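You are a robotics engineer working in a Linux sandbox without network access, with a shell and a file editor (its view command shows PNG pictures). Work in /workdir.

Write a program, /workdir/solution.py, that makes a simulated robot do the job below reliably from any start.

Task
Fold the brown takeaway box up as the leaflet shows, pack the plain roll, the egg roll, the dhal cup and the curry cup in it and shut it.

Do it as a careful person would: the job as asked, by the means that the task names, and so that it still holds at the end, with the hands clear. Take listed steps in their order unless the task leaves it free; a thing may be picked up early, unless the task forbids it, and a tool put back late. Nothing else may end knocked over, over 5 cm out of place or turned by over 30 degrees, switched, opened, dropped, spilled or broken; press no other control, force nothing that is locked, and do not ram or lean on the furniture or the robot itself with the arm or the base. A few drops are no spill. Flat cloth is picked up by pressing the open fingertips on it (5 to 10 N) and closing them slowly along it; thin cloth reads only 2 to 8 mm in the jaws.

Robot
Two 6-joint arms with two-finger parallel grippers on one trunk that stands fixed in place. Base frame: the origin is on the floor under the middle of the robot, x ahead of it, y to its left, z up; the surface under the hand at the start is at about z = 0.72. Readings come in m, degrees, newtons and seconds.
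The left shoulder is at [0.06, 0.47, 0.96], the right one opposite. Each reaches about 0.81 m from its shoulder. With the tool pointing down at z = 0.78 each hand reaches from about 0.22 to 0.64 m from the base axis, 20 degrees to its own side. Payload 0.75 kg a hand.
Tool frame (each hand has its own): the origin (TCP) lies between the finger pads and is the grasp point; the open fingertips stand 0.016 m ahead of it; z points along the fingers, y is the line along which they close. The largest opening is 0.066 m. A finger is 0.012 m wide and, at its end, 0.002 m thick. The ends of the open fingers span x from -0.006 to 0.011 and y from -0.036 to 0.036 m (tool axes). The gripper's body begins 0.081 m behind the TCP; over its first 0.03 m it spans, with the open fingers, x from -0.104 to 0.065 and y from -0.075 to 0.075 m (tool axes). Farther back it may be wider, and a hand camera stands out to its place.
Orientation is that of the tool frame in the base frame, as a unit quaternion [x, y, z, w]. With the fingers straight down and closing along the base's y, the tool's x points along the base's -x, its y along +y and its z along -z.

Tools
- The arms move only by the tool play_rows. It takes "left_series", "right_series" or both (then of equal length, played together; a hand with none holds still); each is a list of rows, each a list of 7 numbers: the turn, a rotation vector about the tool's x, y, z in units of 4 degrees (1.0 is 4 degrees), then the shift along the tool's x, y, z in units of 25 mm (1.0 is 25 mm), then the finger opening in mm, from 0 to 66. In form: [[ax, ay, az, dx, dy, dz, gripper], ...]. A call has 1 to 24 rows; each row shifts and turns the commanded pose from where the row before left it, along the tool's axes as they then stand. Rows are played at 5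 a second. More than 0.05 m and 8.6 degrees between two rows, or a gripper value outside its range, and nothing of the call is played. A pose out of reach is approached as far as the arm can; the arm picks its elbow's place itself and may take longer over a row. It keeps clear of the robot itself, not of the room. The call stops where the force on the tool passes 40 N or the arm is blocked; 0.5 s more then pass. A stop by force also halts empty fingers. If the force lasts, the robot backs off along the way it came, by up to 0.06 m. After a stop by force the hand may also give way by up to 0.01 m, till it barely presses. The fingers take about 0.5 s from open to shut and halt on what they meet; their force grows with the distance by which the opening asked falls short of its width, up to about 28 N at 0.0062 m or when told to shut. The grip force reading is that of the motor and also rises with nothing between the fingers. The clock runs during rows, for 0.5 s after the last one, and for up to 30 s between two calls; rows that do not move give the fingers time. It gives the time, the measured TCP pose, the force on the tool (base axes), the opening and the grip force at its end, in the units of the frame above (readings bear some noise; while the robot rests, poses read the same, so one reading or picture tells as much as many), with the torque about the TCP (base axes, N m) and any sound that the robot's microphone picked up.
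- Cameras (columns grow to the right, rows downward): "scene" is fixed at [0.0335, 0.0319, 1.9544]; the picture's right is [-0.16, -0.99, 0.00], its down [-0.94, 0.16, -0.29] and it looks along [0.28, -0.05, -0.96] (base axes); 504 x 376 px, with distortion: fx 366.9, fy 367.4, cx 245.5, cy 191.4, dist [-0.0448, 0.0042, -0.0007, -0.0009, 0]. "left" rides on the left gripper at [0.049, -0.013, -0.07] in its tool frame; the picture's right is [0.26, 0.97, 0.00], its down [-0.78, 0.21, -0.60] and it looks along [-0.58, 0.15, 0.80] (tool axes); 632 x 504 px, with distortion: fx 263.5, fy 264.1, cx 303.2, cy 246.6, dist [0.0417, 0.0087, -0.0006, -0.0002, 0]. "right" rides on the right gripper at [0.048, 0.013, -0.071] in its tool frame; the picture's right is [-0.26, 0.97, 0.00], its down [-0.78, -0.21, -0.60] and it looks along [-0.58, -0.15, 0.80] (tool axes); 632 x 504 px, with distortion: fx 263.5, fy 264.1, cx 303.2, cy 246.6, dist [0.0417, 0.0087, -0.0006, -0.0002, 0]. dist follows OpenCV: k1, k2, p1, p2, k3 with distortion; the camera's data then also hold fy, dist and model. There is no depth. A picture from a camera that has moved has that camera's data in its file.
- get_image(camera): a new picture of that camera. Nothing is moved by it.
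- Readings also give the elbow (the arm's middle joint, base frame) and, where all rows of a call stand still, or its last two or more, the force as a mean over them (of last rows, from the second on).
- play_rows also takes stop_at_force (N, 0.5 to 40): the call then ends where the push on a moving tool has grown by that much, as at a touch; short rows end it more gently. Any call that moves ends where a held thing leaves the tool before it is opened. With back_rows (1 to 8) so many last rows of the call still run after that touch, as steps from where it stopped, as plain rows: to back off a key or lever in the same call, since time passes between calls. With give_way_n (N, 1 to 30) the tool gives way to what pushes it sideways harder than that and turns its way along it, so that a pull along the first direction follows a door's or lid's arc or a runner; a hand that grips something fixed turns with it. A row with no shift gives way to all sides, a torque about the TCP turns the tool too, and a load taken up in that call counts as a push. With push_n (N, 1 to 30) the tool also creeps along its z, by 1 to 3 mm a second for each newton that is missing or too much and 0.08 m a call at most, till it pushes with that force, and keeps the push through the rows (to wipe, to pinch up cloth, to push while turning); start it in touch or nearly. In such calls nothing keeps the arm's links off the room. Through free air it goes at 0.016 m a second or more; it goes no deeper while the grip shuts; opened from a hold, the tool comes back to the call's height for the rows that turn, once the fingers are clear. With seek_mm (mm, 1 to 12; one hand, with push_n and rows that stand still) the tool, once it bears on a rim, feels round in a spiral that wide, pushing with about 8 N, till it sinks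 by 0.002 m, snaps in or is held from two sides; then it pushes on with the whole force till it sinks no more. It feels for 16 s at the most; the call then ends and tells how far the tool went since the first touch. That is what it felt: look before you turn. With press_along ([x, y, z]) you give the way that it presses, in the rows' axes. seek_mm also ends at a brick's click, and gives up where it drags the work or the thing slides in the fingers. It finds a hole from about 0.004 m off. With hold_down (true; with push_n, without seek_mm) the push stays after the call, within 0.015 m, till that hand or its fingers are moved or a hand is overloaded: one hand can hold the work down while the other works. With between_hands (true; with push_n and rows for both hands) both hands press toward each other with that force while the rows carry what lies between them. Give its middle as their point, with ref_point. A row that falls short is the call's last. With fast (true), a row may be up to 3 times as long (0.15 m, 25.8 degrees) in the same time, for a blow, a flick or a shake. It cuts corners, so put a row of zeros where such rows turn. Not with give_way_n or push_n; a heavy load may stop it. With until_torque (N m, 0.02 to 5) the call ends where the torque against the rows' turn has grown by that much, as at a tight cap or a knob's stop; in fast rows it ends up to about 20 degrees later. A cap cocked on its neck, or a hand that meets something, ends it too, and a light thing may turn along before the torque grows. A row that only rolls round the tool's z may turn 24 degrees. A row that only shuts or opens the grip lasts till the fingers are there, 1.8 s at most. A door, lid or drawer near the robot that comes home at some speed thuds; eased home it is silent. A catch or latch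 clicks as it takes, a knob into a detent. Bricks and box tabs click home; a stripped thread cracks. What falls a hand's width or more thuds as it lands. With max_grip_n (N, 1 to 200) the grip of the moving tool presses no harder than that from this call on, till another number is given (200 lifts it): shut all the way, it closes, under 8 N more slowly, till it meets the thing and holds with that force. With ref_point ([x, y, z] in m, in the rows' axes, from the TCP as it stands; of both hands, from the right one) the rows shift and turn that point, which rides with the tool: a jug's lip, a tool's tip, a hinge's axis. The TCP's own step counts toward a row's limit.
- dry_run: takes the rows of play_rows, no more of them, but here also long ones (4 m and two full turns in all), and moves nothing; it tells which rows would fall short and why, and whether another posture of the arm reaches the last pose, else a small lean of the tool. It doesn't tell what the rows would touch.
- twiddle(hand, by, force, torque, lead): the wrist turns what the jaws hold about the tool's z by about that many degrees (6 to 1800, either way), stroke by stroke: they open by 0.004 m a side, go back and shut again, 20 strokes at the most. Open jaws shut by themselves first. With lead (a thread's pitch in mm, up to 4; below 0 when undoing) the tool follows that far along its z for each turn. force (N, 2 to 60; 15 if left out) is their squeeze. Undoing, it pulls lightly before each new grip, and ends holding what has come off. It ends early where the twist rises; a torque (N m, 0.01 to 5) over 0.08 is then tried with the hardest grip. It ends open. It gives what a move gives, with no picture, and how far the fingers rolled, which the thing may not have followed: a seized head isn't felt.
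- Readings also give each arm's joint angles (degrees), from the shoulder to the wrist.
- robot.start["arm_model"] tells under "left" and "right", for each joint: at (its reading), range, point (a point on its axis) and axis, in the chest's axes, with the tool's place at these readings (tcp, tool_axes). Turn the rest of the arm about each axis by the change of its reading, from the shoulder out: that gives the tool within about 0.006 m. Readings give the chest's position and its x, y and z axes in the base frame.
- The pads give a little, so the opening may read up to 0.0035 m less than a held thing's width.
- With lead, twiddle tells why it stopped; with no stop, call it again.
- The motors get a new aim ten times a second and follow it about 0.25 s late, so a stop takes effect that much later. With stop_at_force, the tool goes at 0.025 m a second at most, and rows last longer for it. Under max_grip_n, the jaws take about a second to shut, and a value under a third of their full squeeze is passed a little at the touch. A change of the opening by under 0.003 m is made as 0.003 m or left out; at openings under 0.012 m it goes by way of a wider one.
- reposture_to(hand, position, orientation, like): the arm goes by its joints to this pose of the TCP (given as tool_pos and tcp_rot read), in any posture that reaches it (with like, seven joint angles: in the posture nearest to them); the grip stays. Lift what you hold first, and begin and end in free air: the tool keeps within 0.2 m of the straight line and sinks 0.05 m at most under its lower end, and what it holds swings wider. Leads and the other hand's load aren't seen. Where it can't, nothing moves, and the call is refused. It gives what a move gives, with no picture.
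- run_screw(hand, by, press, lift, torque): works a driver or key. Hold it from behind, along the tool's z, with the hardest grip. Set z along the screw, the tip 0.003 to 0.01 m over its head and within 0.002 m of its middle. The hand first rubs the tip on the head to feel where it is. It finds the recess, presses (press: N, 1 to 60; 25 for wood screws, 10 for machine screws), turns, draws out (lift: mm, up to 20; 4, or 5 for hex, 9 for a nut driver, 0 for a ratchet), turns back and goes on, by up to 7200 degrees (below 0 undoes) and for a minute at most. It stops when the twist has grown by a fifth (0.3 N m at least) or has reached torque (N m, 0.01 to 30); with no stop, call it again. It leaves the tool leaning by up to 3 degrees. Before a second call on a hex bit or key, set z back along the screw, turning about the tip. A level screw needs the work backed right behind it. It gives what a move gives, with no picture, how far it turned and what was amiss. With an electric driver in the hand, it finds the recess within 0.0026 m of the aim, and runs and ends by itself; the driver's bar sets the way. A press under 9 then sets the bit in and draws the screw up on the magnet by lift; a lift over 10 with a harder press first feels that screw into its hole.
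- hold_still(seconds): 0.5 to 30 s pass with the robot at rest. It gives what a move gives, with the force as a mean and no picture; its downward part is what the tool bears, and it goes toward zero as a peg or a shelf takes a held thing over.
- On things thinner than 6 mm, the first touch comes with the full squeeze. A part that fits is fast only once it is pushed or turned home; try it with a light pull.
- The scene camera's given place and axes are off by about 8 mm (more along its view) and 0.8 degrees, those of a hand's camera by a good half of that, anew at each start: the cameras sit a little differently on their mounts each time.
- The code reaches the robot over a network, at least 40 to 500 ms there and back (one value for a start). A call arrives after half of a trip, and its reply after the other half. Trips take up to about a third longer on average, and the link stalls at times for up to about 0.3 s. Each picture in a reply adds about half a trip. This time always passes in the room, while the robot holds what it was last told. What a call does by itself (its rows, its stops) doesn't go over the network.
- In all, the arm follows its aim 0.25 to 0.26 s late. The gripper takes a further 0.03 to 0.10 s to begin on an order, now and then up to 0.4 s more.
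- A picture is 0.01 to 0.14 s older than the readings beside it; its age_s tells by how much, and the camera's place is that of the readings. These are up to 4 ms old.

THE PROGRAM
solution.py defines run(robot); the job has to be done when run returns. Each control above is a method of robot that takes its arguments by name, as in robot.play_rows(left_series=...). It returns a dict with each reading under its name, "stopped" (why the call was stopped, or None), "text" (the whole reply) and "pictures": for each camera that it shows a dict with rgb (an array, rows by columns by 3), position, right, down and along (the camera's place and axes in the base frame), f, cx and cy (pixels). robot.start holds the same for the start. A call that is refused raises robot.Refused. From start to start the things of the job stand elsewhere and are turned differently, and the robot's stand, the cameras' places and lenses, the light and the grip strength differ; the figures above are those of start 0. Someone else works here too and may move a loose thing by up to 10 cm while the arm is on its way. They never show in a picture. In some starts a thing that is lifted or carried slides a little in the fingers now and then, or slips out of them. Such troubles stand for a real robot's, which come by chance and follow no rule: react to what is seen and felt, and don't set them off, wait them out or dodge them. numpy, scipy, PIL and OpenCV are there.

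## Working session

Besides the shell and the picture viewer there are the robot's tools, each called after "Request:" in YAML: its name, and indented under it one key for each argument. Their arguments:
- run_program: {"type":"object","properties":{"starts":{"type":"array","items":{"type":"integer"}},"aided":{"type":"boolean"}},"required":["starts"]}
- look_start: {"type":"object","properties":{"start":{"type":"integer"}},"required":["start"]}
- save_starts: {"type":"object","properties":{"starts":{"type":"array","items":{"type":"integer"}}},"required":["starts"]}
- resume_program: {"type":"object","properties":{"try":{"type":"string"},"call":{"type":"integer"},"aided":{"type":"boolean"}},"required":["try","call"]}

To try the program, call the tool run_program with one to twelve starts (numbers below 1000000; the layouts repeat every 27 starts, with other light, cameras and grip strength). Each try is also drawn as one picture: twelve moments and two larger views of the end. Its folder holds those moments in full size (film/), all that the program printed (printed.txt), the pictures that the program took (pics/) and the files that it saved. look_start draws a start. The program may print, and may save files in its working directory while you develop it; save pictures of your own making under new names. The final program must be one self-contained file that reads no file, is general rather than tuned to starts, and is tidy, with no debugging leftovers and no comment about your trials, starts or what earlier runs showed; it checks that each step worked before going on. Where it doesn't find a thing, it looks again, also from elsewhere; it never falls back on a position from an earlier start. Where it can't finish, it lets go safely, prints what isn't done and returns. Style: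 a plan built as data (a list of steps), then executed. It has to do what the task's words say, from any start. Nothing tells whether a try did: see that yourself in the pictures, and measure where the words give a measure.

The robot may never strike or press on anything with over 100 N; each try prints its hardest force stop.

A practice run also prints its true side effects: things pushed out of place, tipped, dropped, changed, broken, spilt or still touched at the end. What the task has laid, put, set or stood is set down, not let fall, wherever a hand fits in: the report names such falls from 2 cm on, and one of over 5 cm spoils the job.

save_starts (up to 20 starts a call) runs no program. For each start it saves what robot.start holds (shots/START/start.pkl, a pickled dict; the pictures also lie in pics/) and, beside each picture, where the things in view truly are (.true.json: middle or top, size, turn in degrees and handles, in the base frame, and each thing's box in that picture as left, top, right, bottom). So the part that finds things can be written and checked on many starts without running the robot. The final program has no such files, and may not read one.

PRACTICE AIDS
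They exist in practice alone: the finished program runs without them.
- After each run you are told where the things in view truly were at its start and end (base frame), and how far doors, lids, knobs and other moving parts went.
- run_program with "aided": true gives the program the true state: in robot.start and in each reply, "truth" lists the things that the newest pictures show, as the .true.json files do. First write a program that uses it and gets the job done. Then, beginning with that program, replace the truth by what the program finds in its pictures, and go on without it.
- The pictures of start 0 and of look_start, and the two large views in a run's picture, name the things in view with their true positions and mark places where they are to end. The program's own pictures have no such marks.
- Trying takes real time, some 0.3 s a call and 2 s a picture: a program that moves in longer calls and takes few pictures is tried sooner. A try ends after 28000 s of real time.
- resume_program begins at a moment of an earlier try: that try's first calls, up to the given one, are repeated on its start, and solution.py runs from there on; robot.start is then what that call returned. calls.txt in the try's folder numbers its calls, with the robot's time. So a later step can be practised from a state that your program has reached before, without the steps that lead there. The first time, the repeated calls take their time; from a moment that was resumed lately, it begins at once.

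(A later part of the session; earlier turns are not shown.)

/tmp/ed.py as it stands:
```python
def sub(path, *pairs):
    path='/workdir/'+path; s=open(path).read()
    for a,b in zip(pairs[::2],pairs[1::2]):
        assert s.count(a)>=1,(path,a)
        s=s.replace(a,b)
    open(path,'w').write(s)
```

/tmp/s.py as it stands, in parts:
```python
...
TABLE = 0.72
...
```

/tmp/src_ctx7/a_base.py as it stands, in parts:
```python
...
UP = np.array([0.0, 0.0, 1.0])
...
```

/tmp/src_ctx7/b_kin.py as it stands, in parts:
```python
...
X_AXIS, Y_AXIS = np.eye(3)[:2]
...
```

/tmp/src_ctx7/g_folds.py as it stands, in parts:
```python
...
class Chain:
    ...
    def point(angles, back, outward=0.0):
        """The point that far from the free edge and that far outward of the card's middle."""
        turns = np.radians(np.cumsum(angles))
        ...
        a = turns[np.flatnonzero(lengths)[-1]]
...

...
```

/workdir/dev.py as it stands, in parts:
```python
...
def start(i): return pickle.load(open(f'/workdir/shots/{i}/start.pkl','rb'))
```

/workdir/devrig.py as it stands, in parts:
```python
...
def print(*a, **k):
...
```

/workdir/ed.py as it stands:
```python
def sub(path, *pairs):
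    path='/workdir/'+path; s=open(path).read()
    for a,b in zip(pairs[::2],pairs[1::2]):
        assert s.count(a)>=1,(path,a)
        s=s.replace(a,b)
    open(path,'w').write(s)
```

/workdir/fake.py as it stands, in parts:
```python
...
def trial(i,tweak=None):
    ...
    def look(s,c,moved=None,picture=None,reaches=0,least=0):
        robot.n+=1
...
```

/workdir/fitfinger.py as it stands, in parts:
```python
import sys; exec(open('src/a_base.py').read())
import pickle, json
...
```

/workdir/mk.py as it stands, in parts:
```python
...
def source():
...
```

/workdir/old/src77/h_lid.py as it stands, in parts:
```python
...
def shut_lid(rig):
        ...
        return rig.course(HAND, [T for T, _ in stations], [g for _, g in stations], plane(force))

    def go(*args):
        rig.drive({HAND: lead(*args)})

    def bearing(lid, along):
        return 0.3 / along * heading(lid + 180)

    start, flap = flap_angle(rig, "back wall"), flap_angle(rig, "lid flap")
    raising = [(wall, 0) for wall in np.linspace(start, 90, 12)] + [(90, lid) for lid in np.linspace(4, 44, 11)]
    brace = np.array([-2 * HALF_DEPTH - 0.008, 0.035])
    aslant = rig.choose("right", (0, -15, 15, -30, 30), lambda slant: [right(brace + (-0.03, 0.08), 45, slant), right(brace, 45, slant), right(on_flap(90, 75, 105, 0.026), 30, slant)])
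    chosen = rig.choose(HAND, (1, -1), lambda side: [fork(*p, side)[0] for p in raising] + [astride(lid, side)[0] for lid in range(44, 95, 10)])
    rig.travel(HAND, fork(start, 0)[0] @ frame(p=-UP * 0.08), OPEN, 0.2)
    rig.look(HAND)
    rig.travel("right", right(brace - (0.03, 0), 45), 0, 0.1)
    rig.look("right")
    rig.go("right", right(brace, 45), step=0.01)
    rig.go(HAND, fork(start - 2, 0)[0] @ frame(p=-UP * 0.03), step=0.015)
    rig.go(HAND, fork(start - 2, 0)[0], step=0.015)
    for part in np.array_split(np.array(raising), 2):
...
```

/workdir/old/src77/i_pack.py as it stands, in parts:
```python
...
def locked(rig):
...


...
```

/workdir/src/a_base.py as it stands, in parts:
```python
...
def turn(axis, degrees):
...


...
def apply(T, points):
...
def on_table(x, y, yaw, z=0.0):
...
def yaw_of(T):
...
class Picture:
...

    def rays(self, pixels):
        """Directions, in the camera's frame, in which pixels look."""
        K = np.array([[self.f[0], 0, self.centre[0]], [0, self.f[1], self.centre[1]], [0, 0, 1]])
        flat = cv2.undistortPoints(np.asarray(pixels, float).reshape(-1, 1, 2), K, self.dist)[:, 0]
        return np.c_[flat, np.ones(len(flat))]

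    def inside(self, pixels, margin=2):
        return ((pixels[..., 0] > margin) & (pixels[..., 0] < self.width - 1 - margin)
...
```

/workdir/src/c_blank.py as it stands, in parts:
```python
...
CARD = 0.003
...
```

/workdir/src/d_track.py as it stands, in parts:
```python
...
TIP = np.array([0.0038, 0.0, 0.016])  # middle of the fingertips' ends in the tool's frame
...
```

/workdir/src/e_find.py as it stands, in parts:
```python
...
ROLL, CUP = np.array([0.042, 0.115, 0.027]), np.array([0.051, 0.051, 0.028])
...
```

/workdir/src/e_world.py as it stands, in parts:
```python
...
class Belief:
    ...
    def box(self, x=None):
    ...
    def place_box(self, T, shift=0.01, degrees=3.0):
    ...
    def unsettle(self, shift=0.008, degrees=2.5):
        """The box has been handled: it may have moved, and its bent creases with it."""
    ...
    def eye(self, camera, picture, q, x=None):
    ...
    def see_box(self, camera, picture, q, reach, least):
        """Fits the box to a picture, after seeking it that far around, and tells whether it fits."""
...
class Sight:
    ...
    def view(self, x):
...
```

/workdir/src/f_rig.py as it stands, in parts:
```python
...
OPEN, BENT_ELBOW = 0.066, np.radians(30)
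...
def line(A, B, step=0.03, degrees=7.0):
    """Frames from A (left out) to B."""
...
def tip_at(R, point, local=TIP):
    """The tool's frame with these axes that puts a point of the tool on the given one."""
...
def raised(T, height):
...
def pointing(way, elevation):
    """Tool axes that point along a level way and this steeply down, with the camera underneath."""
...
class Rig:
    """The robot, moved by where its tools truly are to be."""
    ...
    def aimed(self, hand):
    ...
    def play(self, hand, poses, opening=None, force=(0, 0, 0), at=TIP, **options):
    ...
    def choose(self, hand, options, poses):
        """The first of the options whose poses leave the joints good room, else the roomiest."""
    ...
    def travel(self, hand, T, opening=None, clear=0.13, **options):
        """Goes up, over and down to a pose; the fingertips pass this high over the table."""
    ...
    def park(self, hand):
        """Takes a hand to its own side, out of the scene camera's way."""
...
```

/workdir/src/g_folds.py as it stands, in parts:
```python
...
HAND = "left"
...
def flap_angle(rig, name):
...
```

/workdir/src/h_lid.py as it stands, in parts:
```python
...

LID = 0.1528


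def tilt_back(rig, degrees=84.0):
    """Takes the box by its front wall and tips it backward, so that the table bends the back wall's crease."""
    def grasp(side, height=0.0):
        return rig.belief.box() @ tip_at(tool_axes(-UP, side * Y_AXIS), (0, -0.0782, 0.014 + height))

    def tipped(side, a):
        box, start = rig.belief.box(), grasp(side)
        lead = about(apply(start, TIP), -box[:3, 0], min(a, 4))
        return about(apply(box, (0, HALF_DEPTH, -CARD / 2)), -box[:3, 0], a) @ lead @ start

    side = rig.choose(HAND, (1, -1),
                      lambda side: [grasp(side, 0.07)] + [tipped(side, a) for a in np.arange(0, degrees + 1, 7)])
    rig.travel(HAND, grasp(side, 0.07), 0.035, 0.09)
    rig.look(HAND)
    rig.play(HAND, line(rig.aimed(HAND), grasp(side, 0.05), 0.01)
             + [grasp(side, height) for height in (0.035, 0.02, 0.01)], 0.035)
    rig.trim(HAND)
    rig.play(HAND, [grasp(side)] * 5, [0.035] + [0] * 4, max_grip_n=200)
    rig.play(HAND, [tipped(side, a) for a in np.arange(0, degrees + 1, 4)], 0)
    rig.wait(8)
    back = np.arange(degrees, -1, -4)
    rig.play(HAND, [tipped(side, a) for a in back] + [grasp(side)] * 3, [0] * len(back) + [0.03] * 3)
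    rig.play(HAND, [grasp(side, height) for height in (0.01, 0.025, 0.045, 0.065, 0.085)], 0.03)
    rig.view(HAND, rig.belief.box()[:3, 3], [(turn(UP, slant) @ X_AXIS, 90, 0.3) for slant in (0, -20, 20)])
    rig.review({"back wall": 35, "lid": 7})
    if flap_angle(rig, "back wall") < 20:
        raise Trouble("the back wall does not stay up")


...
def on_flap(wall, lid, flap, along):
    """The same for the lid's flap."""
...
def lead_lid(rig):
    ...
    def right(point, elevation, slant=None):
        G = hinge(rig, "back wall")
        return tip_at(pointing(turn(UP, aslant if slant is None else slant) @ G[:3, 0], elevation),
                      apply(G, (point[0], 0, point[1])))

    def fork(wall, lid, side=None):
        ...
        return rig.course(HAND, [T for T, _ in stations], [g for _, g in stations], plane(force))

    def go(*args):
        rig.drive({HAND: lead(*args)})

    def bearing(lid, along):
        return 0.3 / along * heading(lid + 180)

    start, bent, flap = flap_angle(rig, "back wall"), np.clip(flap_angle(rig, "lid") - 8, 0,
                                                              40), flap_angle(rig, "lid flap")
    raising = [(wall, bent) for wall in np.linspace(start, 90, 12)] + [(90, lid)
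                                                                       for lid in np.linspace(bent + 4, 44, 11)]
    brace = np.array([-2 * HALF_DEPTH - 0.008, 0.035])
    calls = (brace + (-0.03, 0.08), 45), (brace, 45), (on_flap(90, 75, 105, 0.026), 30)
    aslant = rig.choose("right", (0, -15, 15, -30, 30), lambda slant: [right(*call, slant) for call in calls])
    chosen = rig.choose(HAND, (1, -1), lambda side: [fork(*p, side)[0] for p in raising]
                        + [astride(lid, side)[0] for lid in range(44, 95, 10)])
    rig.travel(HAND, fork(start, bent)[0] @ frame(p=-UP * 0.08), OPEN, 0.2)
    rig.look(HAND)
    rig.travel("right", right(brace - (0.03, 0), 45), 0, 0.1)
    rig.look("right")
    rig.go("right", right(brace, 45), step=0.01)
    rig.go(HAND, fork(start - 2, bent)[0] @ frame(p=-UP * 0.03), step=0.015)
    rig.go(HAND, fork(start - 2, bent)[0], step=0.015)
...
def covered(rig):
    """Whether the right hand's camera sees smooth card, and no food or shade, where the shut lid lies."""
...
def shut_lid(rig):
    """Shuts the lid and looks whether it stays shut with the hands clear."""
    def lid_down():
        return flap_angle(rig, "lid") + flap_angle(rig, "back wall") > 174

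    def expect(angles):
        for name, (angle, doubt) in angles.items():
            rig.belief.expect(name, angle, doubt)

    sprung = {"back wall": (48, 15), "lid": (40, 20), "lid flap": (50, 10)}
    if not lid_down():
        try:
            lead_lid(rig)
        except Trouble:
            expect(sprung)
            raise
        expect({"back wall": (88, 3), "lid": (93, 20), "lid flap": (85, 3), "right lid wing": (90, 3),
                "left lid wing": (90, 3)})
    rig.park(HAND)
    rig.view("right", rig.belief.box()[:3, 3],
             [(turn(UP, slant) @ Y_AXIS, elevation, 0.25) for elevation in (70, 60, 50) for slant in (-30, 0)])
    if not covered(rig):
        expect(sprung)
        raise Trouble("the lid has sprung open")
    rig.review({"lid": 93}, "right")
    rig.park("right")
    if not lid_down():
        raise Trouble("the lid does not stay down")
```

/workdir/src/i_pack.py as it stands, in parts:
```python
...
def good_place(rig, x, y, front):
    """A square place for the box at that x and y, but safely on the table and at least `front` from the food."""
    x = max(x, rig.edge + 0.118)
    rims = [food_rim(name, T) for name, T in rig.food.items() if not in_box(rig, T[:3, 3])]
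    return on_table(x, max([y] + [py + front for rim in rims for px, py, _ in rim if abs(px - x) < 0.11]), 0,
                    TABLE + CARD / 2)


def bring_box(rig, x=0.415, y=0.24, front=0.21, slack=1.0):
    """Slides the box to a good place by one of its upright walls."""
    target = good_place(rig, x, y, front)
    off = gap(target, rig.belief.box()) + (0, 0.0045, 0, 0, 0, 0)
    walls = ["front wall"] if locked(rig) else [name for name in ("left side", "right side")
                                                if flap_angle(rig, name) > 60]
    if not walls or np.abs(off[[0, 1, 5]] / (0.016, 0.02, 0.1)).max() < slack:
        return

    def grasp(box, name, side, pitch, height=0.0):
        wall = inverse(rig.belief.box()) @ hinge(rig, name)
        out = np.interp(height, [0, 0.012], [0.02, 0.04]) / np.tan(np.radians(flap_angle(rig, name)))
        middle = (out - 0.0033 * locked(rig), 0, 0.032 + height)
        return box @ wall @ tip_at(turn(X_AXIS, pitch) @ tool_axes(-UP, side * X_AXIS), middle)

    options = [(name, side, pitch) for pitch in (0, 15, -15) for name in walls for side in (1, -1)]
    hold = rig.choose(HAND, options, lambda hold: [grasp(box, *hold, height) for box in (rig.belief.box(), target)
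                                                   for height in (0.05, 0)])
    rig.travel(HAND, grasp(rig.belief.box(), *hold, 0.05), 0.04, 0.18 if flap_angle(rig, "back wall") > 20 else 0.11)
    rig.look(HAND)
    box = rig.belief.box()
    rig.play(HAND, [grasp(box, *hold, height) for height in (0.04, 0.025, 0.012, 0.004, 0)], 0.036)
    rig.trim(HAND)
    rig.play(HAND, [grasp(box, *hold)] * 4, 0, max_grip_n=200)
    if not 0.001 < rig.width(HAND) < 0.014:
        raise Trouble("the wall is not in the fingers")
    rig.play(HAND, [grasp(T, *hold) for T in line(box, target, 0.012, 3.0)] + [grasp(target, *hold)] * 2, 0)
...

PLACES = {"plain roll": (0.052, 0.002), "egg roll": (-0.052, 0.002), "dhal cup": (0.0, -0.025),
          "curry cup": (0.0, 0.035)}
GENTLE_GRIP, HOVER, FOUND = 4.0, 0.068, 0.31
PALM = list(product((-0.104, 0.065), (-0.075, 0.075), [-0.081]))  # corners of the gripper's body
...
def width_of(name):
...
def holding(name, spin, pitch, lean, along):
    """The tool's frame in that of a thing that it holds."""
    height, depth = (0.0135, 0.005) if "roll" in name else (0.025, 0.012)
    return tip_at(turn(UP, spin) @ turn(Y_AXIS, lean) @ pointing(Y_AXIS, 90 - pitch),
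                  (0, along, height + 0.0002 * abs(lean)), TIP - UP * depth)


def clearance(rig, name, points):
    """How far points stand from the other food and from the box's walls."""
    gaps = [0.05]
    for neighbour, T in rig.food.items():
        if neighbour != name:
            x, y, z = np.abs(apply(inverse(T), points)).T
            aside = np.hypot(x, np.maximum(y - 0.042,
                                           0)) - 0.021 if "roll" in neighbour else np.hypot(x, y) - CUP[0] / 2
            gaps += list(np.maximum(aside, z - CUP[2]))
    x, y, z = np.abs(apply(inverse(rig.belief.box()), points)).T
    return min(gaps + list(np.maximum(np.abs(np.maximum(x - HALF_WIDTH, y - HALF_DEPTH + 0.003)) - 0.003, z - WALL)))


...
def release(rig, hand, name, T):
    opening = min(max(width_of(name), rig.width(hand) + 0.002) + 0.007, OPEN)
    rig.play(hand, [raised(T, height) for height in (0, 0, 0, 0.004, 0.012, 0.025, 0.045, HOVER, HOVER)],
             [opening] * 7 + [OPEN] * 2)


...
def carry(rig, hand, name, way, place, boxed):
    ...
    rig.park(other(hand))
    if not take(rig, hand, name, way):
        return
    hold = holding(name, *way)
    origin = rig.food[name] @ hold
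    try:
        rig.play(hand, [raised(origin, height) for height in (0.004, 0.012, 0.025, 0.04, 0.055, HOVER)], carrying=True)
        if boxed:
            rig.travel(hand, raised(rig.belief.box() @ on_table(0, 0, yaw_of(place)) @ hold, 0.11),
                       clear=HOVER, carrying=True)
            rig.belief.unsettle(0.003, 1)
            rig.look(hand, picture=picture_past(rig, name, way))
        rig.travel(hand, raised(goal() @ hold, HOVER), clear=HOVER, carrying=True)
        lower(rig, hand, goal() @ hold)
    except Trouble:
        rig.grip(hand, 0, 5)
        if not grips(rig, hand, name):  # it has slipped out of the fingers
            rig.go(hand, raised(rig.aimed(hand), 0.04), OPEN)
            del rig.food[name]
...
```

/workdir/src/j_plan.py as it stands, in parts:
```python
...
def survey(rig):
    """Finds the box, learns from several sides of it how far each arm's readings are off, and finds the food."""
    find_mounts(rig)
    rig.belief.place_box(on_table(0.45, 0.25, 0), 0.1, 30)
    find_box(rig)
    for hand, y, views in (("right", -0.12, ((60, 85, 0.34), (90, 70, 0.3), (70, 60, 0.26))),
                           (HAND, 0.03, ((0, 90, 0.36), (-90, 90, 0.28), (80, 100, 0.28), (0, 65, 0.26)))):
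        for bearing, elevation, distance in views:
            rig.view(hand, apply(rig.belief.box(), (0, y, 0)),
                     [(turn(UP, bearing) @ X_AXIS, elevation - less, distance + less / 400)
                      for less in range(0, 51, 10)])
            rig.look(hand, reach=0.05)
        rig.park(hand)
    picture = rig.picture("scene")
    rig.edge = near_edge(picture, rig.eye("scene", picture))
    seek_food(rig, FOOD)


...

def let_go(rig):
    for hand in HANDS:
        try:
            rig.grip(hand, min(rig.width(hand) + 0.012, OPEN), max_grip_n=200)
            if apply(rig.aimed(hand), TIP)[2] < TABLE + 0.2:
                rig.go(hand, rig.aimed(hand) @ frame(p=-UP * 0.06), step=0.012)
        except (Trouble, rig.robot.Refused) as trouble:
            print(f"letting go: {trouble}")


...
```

```bash
cd /workdir && cat > a_.py <<'EOF'
from ed import sub
sub('src/h_lid.py',
'''    side = rig.choose(HAND, (1, -1),
                      lambda side: [grasp(side, 0.07)] + [tipped(side, a) for a in np.arange(0, degrees + 1, 7)])
''','''    tips = np.arange(0, degrees + 1, 7)
    side = rig.choose(HAND, (1, -1), lambda side: [grasp(side, 0.07)] + [tipped(side, a) for a in tips])
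''',
'''    rig.play(HAND, line(rig.aimed(HAND), grasp(side, 0.05), 0.01)
             + [grasp(side, height) for height in (0.035, 0.02, 0.01)], 0.035)
''','''    down = [grasp(side, height) for height in (0.05, 0.035, 0.02, 0.01)]
    rig.play(HAND, line(rig.aimed(HAND), down[0], 0.01) + down[1:], 0.035)
''',
'''        return tip_at(pointing(turn(UP, aslant if slant is None else slant) @ G[:3, 0], elevation),
                      apply(G, (point[0], 0, point[1])))
''','''        way = turn(UP, aslant if slant is None else slant) @ G[:3, 0]
        return tip_at(pointing(way, elevation), apply(G, (point[0], 0, point[1])))
''',
'''    start, bent, flap = flap_angle(rig, "back wall"), np.clip(flap_angle(rig, "lid") - 8, 0,
                                                              40), flap_angle(rig, "lid flap")
    raising = [(wall, bent) for wall in np.linspace(start, 90, 12)] + [(90, lid)
                                                                       for lid in np.linspace(bent + 4, 44, 11)]
''','''    start, flap = flap_angle(rig, "back wall"), flap_angle(rig, "lid flap")
    bent = np.clip(flap_angle(rig, "lid") - 8, 0, 40)
    raising = [(wall, bent) for wall in np.linspace(start, 90, 12)]
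    raising += [(90, lid) for lid in np.linspace(bent + 4, 44, 11)]
''',
'''    calls = (brace + (-0.03, 0.08), 45), (brace, 45), (on_flap(90, 75, 105, 0.026), 30)
    aslant = rig.choose("right", (0, -15, 15, -30, 30), lambda slant: [right(*call, slant) for call in calls])
''','''    visits = (brace + (-0.03, 0.08), 45), (brace, 45), (on_flap(90, 75, 105, 0.026), 30)
    aslant = rig.choose("right", (0, -15, 15, -30, 30), lambda slant: [right(*visit, slant) for visit in visits])
''',
'''        expect({"back wall": (88, 3), "lid": (93, 20), "lid flap": (85, 3), "right lid wing": (90, 3),
                "left lid wing": (90, 3)})
    rig.park(HAND)
    rig.view("right", rig.belief.box()[:3, 3],
             [(turn(UP, slant) @ Y_AXIS, elevation, 0.25) for elevation in (70, 60, 50) for slant in (-30, 0)])
    if not covered(rig):
        expect(sprung)
''','''        expect(SHUT)
    rig.park(HAND)
    views = [(turn(UP, slant) @ Y_AXIS, elevation, 0.25) for elevation in (70, 60, 50) for slant in (-30, 0)]
    rig.view("right", rig.belief.box()[:3, 3], views)
    if not covered(rig):
        expect(SPRUNG)
''',
'''    sprung = {"back wall": (48, 15), "lid": (40, 20), "lid flap": (50, 10)}
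''','',
'''            expect(sprung)
''','''            expect(SPRUNG)
''',
'''LID = 0.1528
''','''LID = 0.1528
# Fold angles, and their doubts, of the shut lid and of one that has sprung open.
SHUT = {"back wall": (88, 3), "lid": (93, 20), "lid flap": (85, 3), "right lid wing": (90, 3), "left lid wing": (90, 3)}
SPRUNG = {"back wall": (48, 15), "lid": (40, 20), "lid flap": (50, 10)}
''')
sub('src/j_plan.py',
'''            rig.view(hand, apply(rig.belief.box(), (0, y, 0)),
                     [(turn(UP, bearing) @ X_AXIS, elevation - less, distance + less / 400)
                      for less in range(0, 51, 10)])
''','''            way = turn(UP, bearing) @ X_AXIS
            options = [(way, elevation - less, distance + less / 400) for less in range(0, 51, 10)]
            rig.view(hand, apply(rig.belief.box(), (0, y, 0)), options)
''',
'''def let_go(rig):
''','''def let_go(rig):
    """Opens the fingers a little and draws each hand back that is near the table."""
''')
sub('src/i_pack.py',
'''    return on_table(x, max([y] + [py + front for rim in rims for px, py, _ in rim if abs(px - x) < 0.11]), 0,
                    TABLE + CARD / 2)
''','''    y = max([y] + [py + front for rim in rims for px, py, _ in rim if abs(px - x) < 0.11])
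    return on_table(x, y, 0, TABLE + CARD / 2)
''',
'''    walls = ["front wall"] if locked(rig) else [name for name in ("left side", "right side")
                                                if flap_angle(rig, name) > 60]
''','''    sides = [name for name in ("left side", "right side") if flap_angle(rig, name) > 60]
    walls = ["front wall"] if locked(rig) else sides
''',
'''    hold = rig.choose(HAND, options, lambda hold: [grasp(box, *hold, height) for box in (rig.belief.box(), target)
                                                   for height in (0.05, 0)])
''','''    ends = rig.belief.box(), target
    hold = rig.choose(HAND, options, lambda hold: [grasp(box, *hold, height) for box in ends for height in (0.05, 0)])
''',
'''PLACES = {"plain roll": (0.052, 0.002), "egg roll": (-0.052, 0.002), "dhal cup": (0.0, -0.025),
          "curry cup": (0.0, 0.035)}
''','''PLACES = {"plain roll": (0.052, 0.002), "egg roll": (-0.052, 0.002), "dhal cup": (0, -0.025), "curry cup": (0, 0.035)}
''',
'''    return tip_at(turn(UP, spin) @ turn(Y_AXIS, lean) @ pointing(Y_AXIS, 90 - pitch),
                  (0, along, height + 0.0002 * abs(lean)), TIP - UP * depth)
''','''    axes = turn(UP, spin) @ turn(Y_AXIS, lean) @ pointing(Y_AXIS, 90 - pitch)
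    return tip_at(axes, (0, along, height + 0.0002 * abs(lean)), TIP - UP * depth)
''',
'''            aside = np.hypot(x, np.maximum(y - 0.042,
                                           0)) - 0.021 if "roll" in neighbour else np.hypot(x, y) - CUP[0] / 2
''','''            aside = np.hypot(x, np.maximum(y - 0.042 * ("roll" in neighbour), 0)) - width_of(neighbour) / 2
''',
'''    rig.play(hand, [raised(T, height) for height in (0, 0, 0, 0.004, 0.012, 0.025, 0.045, HOVER, HOVER)],
             [opening] * 7 + [OPEN] * 2)
''','''    up = [raised(T, height) for height in (0, 0, 0, 0.004, 0.012, 0.025, 0.045, HOVER, HOVER)]
    rig.play(hand, up, [opening] * 7 + [OPEN] * 2)
''',
'''            rig.travel(hand, raised(rig.belief.box() @ on_table(0, 0, yaw_of(place)) @ hold, 0.11),
                       clear=HOVER, carrying=True)
''','''            middle = rig.belief.box() @ on_table(0, 0, yaw_of(place))
            rig.travel(hand, raised(middle @ hold, 0.11), clear=HOVER, carrying=True)
''')
EOF
python3 a_.py && awk 'length>120{print FILENAME": "FNR": "length}' src/*.py; cat f2.sh; cat fake.py | head -120; python3 -m pyflakes --version
```

```text
(for k in 0 1; do python3 fake.py $(seq $k 2 26) > /tmp/f$k.txt 2>&1 & done; wait); cat /tmp/f[01].txt | sort -n > /tmp/f.txt; grep -E "FAIL|STAND|Error" /tmp/f.txt | cut -c1-300 | head -4; wc -l < /tmp/f.txt
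"""fake.py [layouts] : runs the plan on an ideal kinematic stand-in, to catch code and reach errors."""
import sys,os,pickle,time,traceback,numpy as np
import dev,mk
def trial(i,tweak=None):
    g={}; exec(compile(mk.source(),'solution.py','exec'),g); st=dev.start(i); tr=dev.truth(i); notes=[]; low={}
    class R:
        class Refused(Exception): pass
        def __init__(s):
            s.start=st; s.r={k:v for k,v in st.items() if k!='pictures'}; s.q={h:g['joints_of'](s.r,h) for h in g['HANDS']}; s.cmd={h:g['links'](h,s.q[h])[0] for h in s.q}
            s.r.update(stopped=None,text='click'); s.n=0; s.item=None
        def play_rows(s,**kw):
            s.n+=1
            for h in g['HANDS']:
                for row in kw.get(h+'_series',[]):
                    row=np.array(row); assert np.linalg.norm(row[:3])*4<8.6 and np.linalg.norm(row[3:6])*25<50
                    s.cmd[h]=s.cmd[h]@g['nudge'](np.r_[row[3:6]*.025,np.radians(row[:3]*4)])
                    q=g['solve_joints'](h,s.cmd[h],s.q[h]); assert q is not None,'reach'; s.q[h]=q; s.r[h+'_width']=max(row[6]/1000,s.item or 0.003)
                    key=(cur[0],h[0]); low[key]=min(low.get(key,99),g['joint_room'](q))
                    pts=g['apply'](s.cmd[h],[(x,y,-.081) for x in(-.104,.065) for y in(-.075,.075)]+[(.0,y*(row[6]/2000+.02),-.03) for y in(-1,1)])
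                    if ((pts[:,0]<0.185)&(pts[:,2]<0.845)).any(): notes.append(cur[0]+' STAND')
                    if (pts[:,0]>0.64+(pts[:,2]-.72)*.3).any() and s.cmd[h][1,3]>0.05: notes.append(cur[0]+' FAR%.2f'%0)
                s.r[h+'_joint angles']=list(np.insert(np.degrees(s.q[h]*([-1,1,1,-1,1,-1] if h=='left' else 1)),2,0))
            s.r['left_force']=[0,0,17]
            return dict(s.r)
        def hold_still(s,**kw): s.n+=1; return dict(s.r)
    robot=R(); Rig=g['Rig']
    def look(s,c,moved=None,picture=None,reaches=0,least=0):
        robot.n+=1
        [s.belief.expect(k,v,1) for k,v in s.belief.angles().items() if s.belief.doubt(k)>4]
        for k,v in (moved or {}).items(): s.belief.expect(k,v+(4 if 'ear' in k else 2 if v>45 else 0),1)
        return True
    Rig.insist=lambda *a:True; Rig.miss=lambda *a:np.zeros(3); g['picture_past']=lambda *a:None; g['covered']=lambda *a:True; g['near_edge']=lambda *a:(0.345 if i==13 else 0.295 if i in(5,6,10,16,17,22,23,24,25) else 0.245); Rig.eye=lambda *a:None; Rig.glance=look; Rig.picture=lambda s,c:None; Rig.trim=lambda s,h:None; g['Belief'].feel=lambda *a:None
    def find_mounts(rig):
        for h in g['HANDS']: rig.belief.mounts[h]=g['inverse'](g['links'](h,rig.joints(h))[0])@g['Picture'](st['pictures'][h]).pose; rig.park(h)
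    def find_box(rig):
        b=tr['brown takeaway box']; rig.belief.place_box(g['on_table'](*b['centre'][:2],b['yaw']))
        rig.food={n:g['on_table'](*tr[n]['centre'][:2],tr[n]['yaw'],.72) for n in g['FOOD']}
    pick,put=g['take'],g['release']
    def pick_up(rig,h,n,way): robot.item=g['width_of'](n); notes.append(f"{n[0]}:{h[0]}{way[1]},{way[2]}c{1000*g['finger_room'](rig,n,rig.food[n]@g['holding'](n,*way)):.0f}"); return pick(rig,h,n,way)
    def put_down(*a): put(*a); robot.item=None
    g.update(find_mounts=find_mounts,find_box=find_box,see_food=lambda *a:True,take=pick_up,release=put_down)
    cur=['']; rig=Rig(robot); t0=time.time()
    for k,(title,f,*a) in enumerate(g['PLAN']):
        cur[0]=str(k); b=rig.belief.box()
        try: f(rig,*a)
        except Exception as e:
            notes.append(f'FAIL {k} {title}: {e} '+' '.join(f'{x.name}:{x.lineno}' for x in traceback.extract_tb(e.__traceback__)[1:])); break
        if np.abs(b-rig.belief.box()).max()>1e-3 and k: notes.append('%d->%.2f,%.2f'%(k,*rig.belief.box()[:2,3]))
    print(i,robot.n,'%.0fs'%(time.time()-t0),*dict.fromkeys(notes),'| tight',*[f'{k}{h}:{v:.0f}' for (k,h),v in low.items() if v<7],flush=True)
if __name__=='__main__':
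    for i in map(int,sys.argv[1:] or range(27)): trial(i)
python3.13: No module named pyflakes
```

```bash
cd /workdir && cat > a_.py <<'EOF'
import glob,sys,numpy as np,mk,dev,fake,io,contextlib
def src(d): return ''.join(open(f).read() for f in sorted(glob.glob(f'/workdir/{d}/[a-y]_*.py')))
HOOK='''
_ROWS=[]
_drive=Rig.drive
def _d(s,courses,carrying=False,**o):
    for h,c in courses.items():
        for st in c: ROWS_OUT.append(np.r_[st[2].ravel(),st[3],o.get("max_grip_n",0)])
    return _drive(s,courses,carrying,**o)
Rig.drive=_d
'''
import builtins
for i in (0,3,7,13,22):
    out=[]
    for d in ('old/src79b','src'):
        builtins.ROWS_OUT=[]
        mk.source=lambda d=d: src(d)+HOOK
        with contextlib.redirect_stdout(io.StringIO()) as f: fake.trial(i)
        out.append(np.array(ROWS_OUT)); assert 'FAIL' not in f.getvalue(), f.getvalue()
    print(i,out[0].shape,out[1].shape, np.abs(out[0]-out[1]).max() if out[0].shape==out[1].shape else None,flush=True)
# perception
res=[]
for d in ('old/src79b','src'):
    g={}; exec(src(d),g); r=[]
    for i in (0,5,11):
        st=dev.start(i); P=g['Picture'](st['pictures']['scene']); B=g['Belief'](); B.place_box(g['on_table'](.45,.25,0),.1,30); B.unsettle(.1,30)
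        B.expect('lid flap',0,20); B.expect('right side',0,20)
        ok=B.see_box('scene',P,None,0.3,0.55); r+= [ok,*B.x,*np.diag(B.P)]
        for n in g['FOOD']:
            T,m=g['find_food'](P,B.eye('scene',P,None),n,(0.45,0.1),0.32,B.box()); r+=[m,*T.ravel()]
        r.append(g['near_edge'](P,B.eye('scene',P,None)))
    r+=list(g['HANGS_ON'].ravel())
    res.append(np.array(r,float))
print(res[0].shape,np.abs(res[0]-res[1]).max())
EOF
time python3 a_.py
```

```text
0 (3611, 18) (3611, 18) 1.556046957951196e-15
3 (3518, 18) (3518, 18) 1.556046957951196e-15
7 (3572, 18) (3572, 18) 1.556046957951196e-15
13 (3546, 18) (3546, 18) 4.288236432614667e-15
22 (3631, 18) (3631, 18) 1.556046957951196e-15
(648,) 0.0
real	1m4.710s
user	1m1.441s
sys	0m0.345s
```

```bash
cd /workdir && bash f2.sh && python3 mk.py && cat > a_.py <<'EOF'
import ast,re,builtins,symtable
s=open('solution.py').read(); t=ast.parse(s)
top=set()
for n in t.body:
    if isinstance(n,(ast.FunctionDef,ast.ClassDef)): top.add(n.name)
    elif isinstance(n,ast.Assign): top|={x.id for tg in n.targets for x in ast.walk(tg) if isinstance(x,ast.Name)}
    elif isinstance(n,(ast.Import,ast.ImportFrom)): top|={(a.asname or a.name) for a in n.names}
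print('unused', [n for n in top if len(re.findall(r'\b'+n+r'\b',s))<2])
for c in [n for n in t.body if isinstance(n,ast.ClassDef)]:
    print([m.name for m in c.body if isinstance(m,ast.FunctionDef) and not m.name.startswith('__') and len(re.findall(r'\.'+m.name+r'\b',s))<1],end=' ')
def walk(tb):
    for sym in tb.get_symbols():
        if sym.is_global() and sym.is_referenced() and sym.get_name() not in top and not hasattr(builtins,sym.get_name()): print('undefined',tb.get_name(),sym.get_name())
        if tb.get_type()=='function' and sym.is_local() and not sym.is_referenced() and sym.get_name()[0] not in '_.' and not any(sym.get_name() in [f for f in ch.get_identifiers()] for ch in tb.get_children()): print('unused local',tb.get_name(),sym.get_name())
    for ch in tb.get_children(): walk(ch)
walk(symtable.symtable(s,'s','exec'))
print(len(s.splitlines()), 'open(' in s, 'truth' in s)
EOF
python3 a_.py; cp -r src old/src80; md5sum solution.py
```

```text
27
unused ['run']
['rays'] [] [] [] [] [] [] [] [] undefined top name
undefined top outline
undefined top x0
undefined top x1
unused local edge_samples index
unused local edge_samples way
unused local posed frames
unused local unlike far
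unused local misfits T
unused local course at
unused local overlook way
unused local touch_down pose
unused local inspect_ear way
unused local front_angles rig
unused local sweep_front ways
unused local lead_lid far
unused local lead_lid near
unused local lead_lid last
unused local lambda slant
unused local lambda side
unused local good_place front
unused local lambda hold
unused local into_reach box
unused local seek_food distance
unused local seek_food way
unused local seek_food picture
unused local lower T
unused local release T
unused local picture_past T
unused local survey elevation
unused local survey distance
unused local survey way
2201 False False
47485b367e3f891f60f7be5f2dd005c1  solution.py
```

```bash
cd /workdir && cat > a_.py <<'EOF'
from ed import sub
sub('src/a_base.py','''    def rays(self, pixels):
        """Directions, in the camera's frame, in which pixels look."""
        K = np.array([[self.f[0], 0, self.centre[0]], [0, self.f[1], self.centre[1]], [0, 0, 1]])
        flat = cv2.undistortPoints(np.asarray(pixels, float).reshape(-1, 1, 2), K, self.dist)[:, 0]
        return np.c_[flat, np.ones(len(flat))]

''','')
EOF
python3 a_.py; grep -n "\.rays" src/*.py devrig.py; python3 mk.py; rm -r old/src80; cp -r src old/src80; python3 fake.py 1 | cut -c1-200; md5sum solution.py; tail -25 solution.py
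```

```text
1 579 4s 2->0.41,0.24 13->0.41,0.20 18->0.45,0.21 21->0.41,0.21 p:r0,0c50 p:l0,0c28 e:r8,0c50 e:l0,0c28 d:l0,0c25 c:l-15,0c50 28->0.41,0.16 | tight 12l:7 24r:5 24l:4 25l:4 25r:5 27l:4
7c370f5c03a34bb089320528a0c3c7a3  solution.py
    ("set the box square", bring_box, 0.415, 0.21),
    ("fold the back wall up", tilt_back),
    ("look for the food", seek_food, FOOD),
    *[(f"pack the {name}", pack, name) for name in FOOD],
    ("bring the box near the right arm", bring_box, 0.415, 0.16),
    ("shut the lid", shut_lid),
]


def run(robot):
    rig = Rig(robot)
    for index, (title, action, *arguments) in enumerate(PLAN):
        for attempt in range(4):
            try:
                if attempt:
                    recover(rig)
                action(rig, *arguments)
                break
            except (Trouble, robot.Refused) as trouble:
                print(f"{title}: {trouble}")
        else:
            let_go(rig)
            print("Not done:", "; ".join(step[0] for step in PLAN[index:]))
            return
    print("The box is folded, packed and shut.")
```

Request:
run_program:
  starts: [51,52,53,54,55,56,57,58,59,60,61,62]

```text
start 51: the program ran to its end; ended at 1798 s after 775 calls; force stops 0; side effects: none; picture: runs/080_start51/film.png
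truly, at the start (base frame, m): brown takeaway box middle [0.436, 0.309, 0.721], turned -18.0 degrees; plain roll middle [0.583, 0.122, 0.733], turned -89.0 degrees; brown takeaway box inside top [0.436, 0.311, 0.723], turned -18.0 degrees; egg roll middle [0.538, 0.034, 0.733], turned -108.0 degrees; dhal cup middle [0.327, 0.014, 0.734], turned 168.0 degrees; curry cup middle [0.401, 0.029, 0.734], turned -173.0 degrees; brown takeaway box back wall middle [0.47, 0.412, 0.721], turned to -0.0 degrees (shut 90.0, open 0.0); brown takeaway box inner wall middle [0.383, 0.15, 0.721], turned to -0.0 degrees (shut 90.0, open 0.0); folded orange t-shirt middle [0.519, -0.222, 0.749], turned -89.0 degrees; brown takeaway box left back ear middle [0.353, 0.45, 0.721], turned to 0.0 degrees (shut 90.0, open 0.0); brown takeaway box left side middle [0.319, 0.348, 0.721], turned to 0.0 degrees (shut 90.0, open 0.0); brown takeaway box wall top middle [0.392, 0.178, 0.721], turned to -0.0 degrees (shut 90.0, open 0.0); folded orange t-shirt middle [0.526, -0.219, 0.729], turned -91.0 degrees; brown takeaway box right back ear middle [0.586, 0.372, 0.721], turned to 0.0 degrees (shut 90.0, open 0.0); brown takeaway box right side middle [0.553, 0.27, 0.721], turned to 0.0 degrees (shut 90.0, open 0.0); brown takeaway box lid middle [0.503, 0.51, 0.721], turned to 0.0 degrees (shut 90.0, open 0.0)
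truly, at the end (base frame, m): brown takeaway box middle [0.48, 0.144, 0.721], turned -11.0 degrees; plain roll middle [0.539, 0.118, 0.736], turned -15.0 degrees; brown takeaway box inside top [0.48, 0.146, 0.723], turned -11.0 degrees; egg roll middle [0.427, 0.139, 0.736], turned -11.0 degrees; dhal cup middle [0.476, 0.118, 0.737], turned 43.0 degrees; curry cup middle [0.485, 0.18, 0.737], turned -124.0 degrees; brown takeaway box wall top middle [0.465, 0.067, 0.775], turned to 83.6 degrees (shut 90.0, open 0.0); brown takeaway box left front ear middle [0.399, 0.08, 0.748], turned to 89.6 degrees (shut 90.0, open 0.0); brown takeaway box front wall middle [0.465, 0.064, 0.748], turned to 89.5 degrees (shut 90.0, open 0.0); brown takeaway box inner wall middle [0.466, 0.071, 0.749], turned to 95.6 degrees (shut 90.0, open 0.0); brown takeaway box lid flap middle [0.493, 0.21, 0.925], turned to 41.5 degrees (shut 90.0, open 0.0); brown takeaway box left side middle [0.385, 0.163, 0.748], turned to 89.7 degrees (shut 90.0, open 0.0); brown takeaway box left lid wing middle [0.404, 0.24, 0.836], turned to 88.1 degrees (shut 90.0, open 0.0); brown takeaway box lid middle [0.499, 0.243, 0.837], turned to 52.5 degrees (shut 90.0, open 0.0); brown takeaway box right side middle [0.574, 0.126, 0.748], turned to 91.4 degrees (shut 90.0, open 0.0); brown takeaway box right lid wing middle [0.584, 0.206, 0.836], turned to 93.4 degrees (shut 90.0, open 0.0)
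truly, parts that move: brown takeaway box back wall turns from 90 (shut) to 0 (open) degrees: -0 at the start, -2 to 90.5 on the way, 86.5 at the end; brown takeaway box inner wall turns from 90 (shut) to 0 (open) degrees: -0 at the start, -0 to 108.5 on the way, 95.6 at the end; brown takeaway box left back ear turns from 90 (shut) to 0 (open) degrees: 0 at the start, -13.5 to 145.7 on the way, 86.9 at the end; brown takeaway box left side turns from 90 (shut) to 0 (open) degrees: 0 at the start, 0 to 141.2 on the way, 89.7 at the end; brown takeaway box wall top turns from 90 (shut) to 0 (open) degrees: -0 at the start, -0 to 98.4 on the way, 83.6 at the end; brown takeaway box right back ear turns from 90 (shut) to 0 (open) degrees: 0 at the start, -12 to 150.4 on the way, 89.5 at the end; brown takeaway box right side turns from 90 (shut) to 0 (open) degrees: 0 at the start, 0 to 140.4 on the way, 91.4 at the end; brown takeaway box lid turns from 90 (shut) to 0 (open) degrees: 0 at the start, -0.8 to 90.2 on the way, 52.5 at the end
shut the lid: the lid has sprung open
shut the lid: the lid has sprung open
shut the lid: the lid has sprung open
shut the lid: the lid has sprung open
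Not done: shut the lid

start 52: the program ran to its end; ended at 1632 s after 697 calls; force stops 0; side effects: none; picture: runs/080_start52/film.png
truly, at the start (base frame, m): brown takeaway box middle [0.463, 0.152, 0.721], turned 15.0 degrees; plain roll middle [0.565, -0.051, 0.733], turned -90.0 degrees; brown takeaway box inside top [0.462, 0.154, 0.723], turned 15.0 degrees; egg roll middle [0.476, -0.16, 0.733], turned -92.0 degrees; dhal cup middle [0.364, -0.063, 0.734], turned 105.0 degrees; curry cup middle [0.35, -0.146, 0.734], turned -71.0 degrees; brown takeaway box left side middle [0.344, 0.121, 0.721], turned to 0.0 degrees (shut 90.0, open 0.0); brown takeaway box left back ear middle [0.316, 0.224, 0.721], turned to 0.0 degrees (shut 90.0, open 0.0); brown takeaway box back wall middle [0.435, 0.257, 0.721], turned to -0.0 degrees (shut 90.0, open 0.0); brown takeaway box left front ear middle [0.372, 0.017, 0.721], turned to -0.0 degrees (shut 90.0, open 0.0); brown takeaway box front wall middle [0.491, 0.048, 0.721], turned to -0.0 degrees (shut 90.0, open 0.0); brown takeaway box wall top middle [0.499, 0.019, 0.721], turned to -0.0 degrees (shut 90.0, open 0.0); brown takeaway box left lid wing middle [0.299, 0.331, 0.721], turned to 0.0 degrees (shut 90.0, open 0.0); brown takeaway box right side middle [0.582, 0.184, 0.721], turned to 0.0 degrees (shut 90.0, open 0.0); brown takeaway box lid middle [0.408, 0.357, 0.721], turned to 0.0 degrees (shut 90.0, open 0.0); brown takeaway box inner wall middle [0.506, -0.009, 0.721], turned to -0.0 degrees (shut 90.0, open 0.0)
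truly, at the end (base frame, m): yellow day tag middle [0.252, 0.643, 0.748], turned -90.0 degrees; peg holder middle [0.252, 0.685, 0.729], turned -90.0 degrees; blue tub lid middle [0.445, 0.66, 0.736], turned 0.0 degrees; folded orange t-shirt middle [0.519, -0.372, 0.749], turned -89.0 degrees; folded orange t-shirt middle [0.526, -0.369, 0.729], turned -91.0 degrees; brown takeaway box back wall middle [0.416, 0.234, 0.748], turned to 87.8 degrees (shut 90.0, open 0.0)
truly, parts that move: brown takeaway box left side turns from 90 (shut) to 0 (open) degrees: 0 at the start, 0 to 139.2 on the way, 89.7 at the end; brown takeaway box left back ear turns from 90 (shut) to 0 (open) degrees: 0 at the start, -9.3 to 148.3 on the way, 89.5 at the end; brown takeaway box back wall turns from 90 (shut) to 0 (open) degrees: -0 at the start, -1.9 to 90.5 on the way, 87.8 at the end; brown takeaway box left front ear turns from 90 (shut) to 0 (open) degrees: -0 at the start, -9.3 to 150.9 on the way, 89.6 at the end; brown takeaway box front wall turns from 90 (shut) to 0 (open) degrees: -0 at the start, -0 to 90.6 on the way, 89.5 at the end; brown takeaway box wall top turns from 90 (shut) to 0 (open) degrees: -0 at the start, -0 to 98.4 on the way, 81.9 at the end; brown takeaway box left lid wing turns from 90 (shut) to 0 (open) degrees: 0 at the start, 0 to 163.1 on the way, 96 at the end; brown takeaway box right side turns from 90 (shut) to 0 (open) degrees: 0 at the start, 0 to 138.4 on the way, 89.7 at the end
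The box is folded, packed and shut.

start 53: the program ran to its end; ended at 1917 s after 687 calls; force stops 0; side effects: none; picture: runs/080_start53/film.png
truly, at the start (base frame, m): brown takeaway box middle [0.439, 0.21, 0.721], turned -5.0 degrees; plain roll middle [0.555, -0.058, 0.733], turned -84.0 degrees; brown takeaway box inside top [0.439, 0.212, 0.723], turned -5.0 degrees; egg roll middle [0.57, -0.137, 0.733], turned -74.0 degrees; dhal cup middle [0.291, -0.088, 0.734], turned 126.0 degrees; curry cup middle [0.393, -0.086, 0.734], turned -130.0 degrees; brown takeaway box left side middle [0.316, 0.221, 0.721], turned to 0.0 degrees (shut 90.0, open 0.0); brown takeaway box left front ear middle [0.307, 0.114, 0.721], turned to -0.0 degrees (shut 90.0, open 0.0); brown takeaway box front wall middle [0.429, 0.102, 0.721], turned to -0.0 degrees (shut 90.0, open 0.0); brown takeaway box left back ear middle [0.326, 0.328, 0.721], turned to 0.0 degrees (shut 90.0, open 0.0); brown takeaway box back wall middle [0.448, 0.318, 0.721], turned to -0.0 degrees (shut 90.0, open 0.0); brown takeaway box wall top middle [0.427, 0.072, 0.721], turned to -0.0 degrees (shut 90.0, open 0.0); brown takeaway box inner wall middle [0.424, 0.043, 0.721], turned to -0.0 degrees (shut 90.0, open 0.0); brown takeaway box right side middle [0.562, 0.199, 0.721], turned to 0.0 degrees (shut 90.0, open 0.0); brown takeaway box right front ear middle [0.552, 0.092, 0.721], turned to -0.0 degrees (shut 90.0, open 0.0); brown takeaway box left lid wing middle [0.346, 0.434, 0.721], turned to 0.0 degrees (shut 90.0, open 0.0)
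truly, at the end (base frame, m): blue tub lid middle [0.395, 0.66, 0.736], turned 0.0 degrees; yellow day tag middle [0.202, 0.643, 0.748], turned -90.0 degrees; peg holder middle [0.202, 0.685, 0.729], turned -90.0 degrees; folded orange t-shirt middle [0.469, -0.372, 0.749], turned -89.0 degrees; folded orange t-shirt middle [0.476, -0.369, 0.729], turned -91.0 degrees; brown takeaway box back wall middle [0.421, 0.243, 0.748], turned to 87.8 degrees (shut 90.0, open 0.0)
truly, parts that move: brown takeaway box left side turns from 90 (shut) to 0 (open) degrees: 0 at the start, 0 to 140.2 on the way, 89.7 at the end; brown takeaway box left front ear turns from 90 (shut) to 0 (open) degrees: -0 at the start, -11.5 to 152.8 on the way, 89.6 at the end; brown takeaway box front wall turns from 90 (shut) to 0 (open) degrees: -0 at the start, -0 to 90.7 on the way, 89.5 at the end; brown takeaway box left back ear turns from 90 (shut) to 0 (open) degrees: 0 at the start, -11.4 to 150.7 on the way, 89.8 at the end; brown takeaway box back wall turns from 90 (shut) to 0 (open) degrees: -0 at the start, -2 to 90.5 on the way, 87.8 at the end; brown takeaway box wall top turns from 90 (shut) to 0 (open) degrees: -0 at the start, -0 to 98.2 on the way, 82 at the end; brown takeaway box inner wall turns from 90 (shut) to 0 (open) degrees: -0 at the start, -0 to 108.7 on the way, 97.1 at the end; brown takeaway box right side turns from 90 (shut) to 0 (open) degrees: 0 at the start, 0 to 137.6 on the way, 89.7 at the end
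The box is folded, packed and shut.

start 54: the program ran to its end; ended at 1589 s after 655 calls; force stops 0; side effects: none; picture: runs/080_start54/film.png
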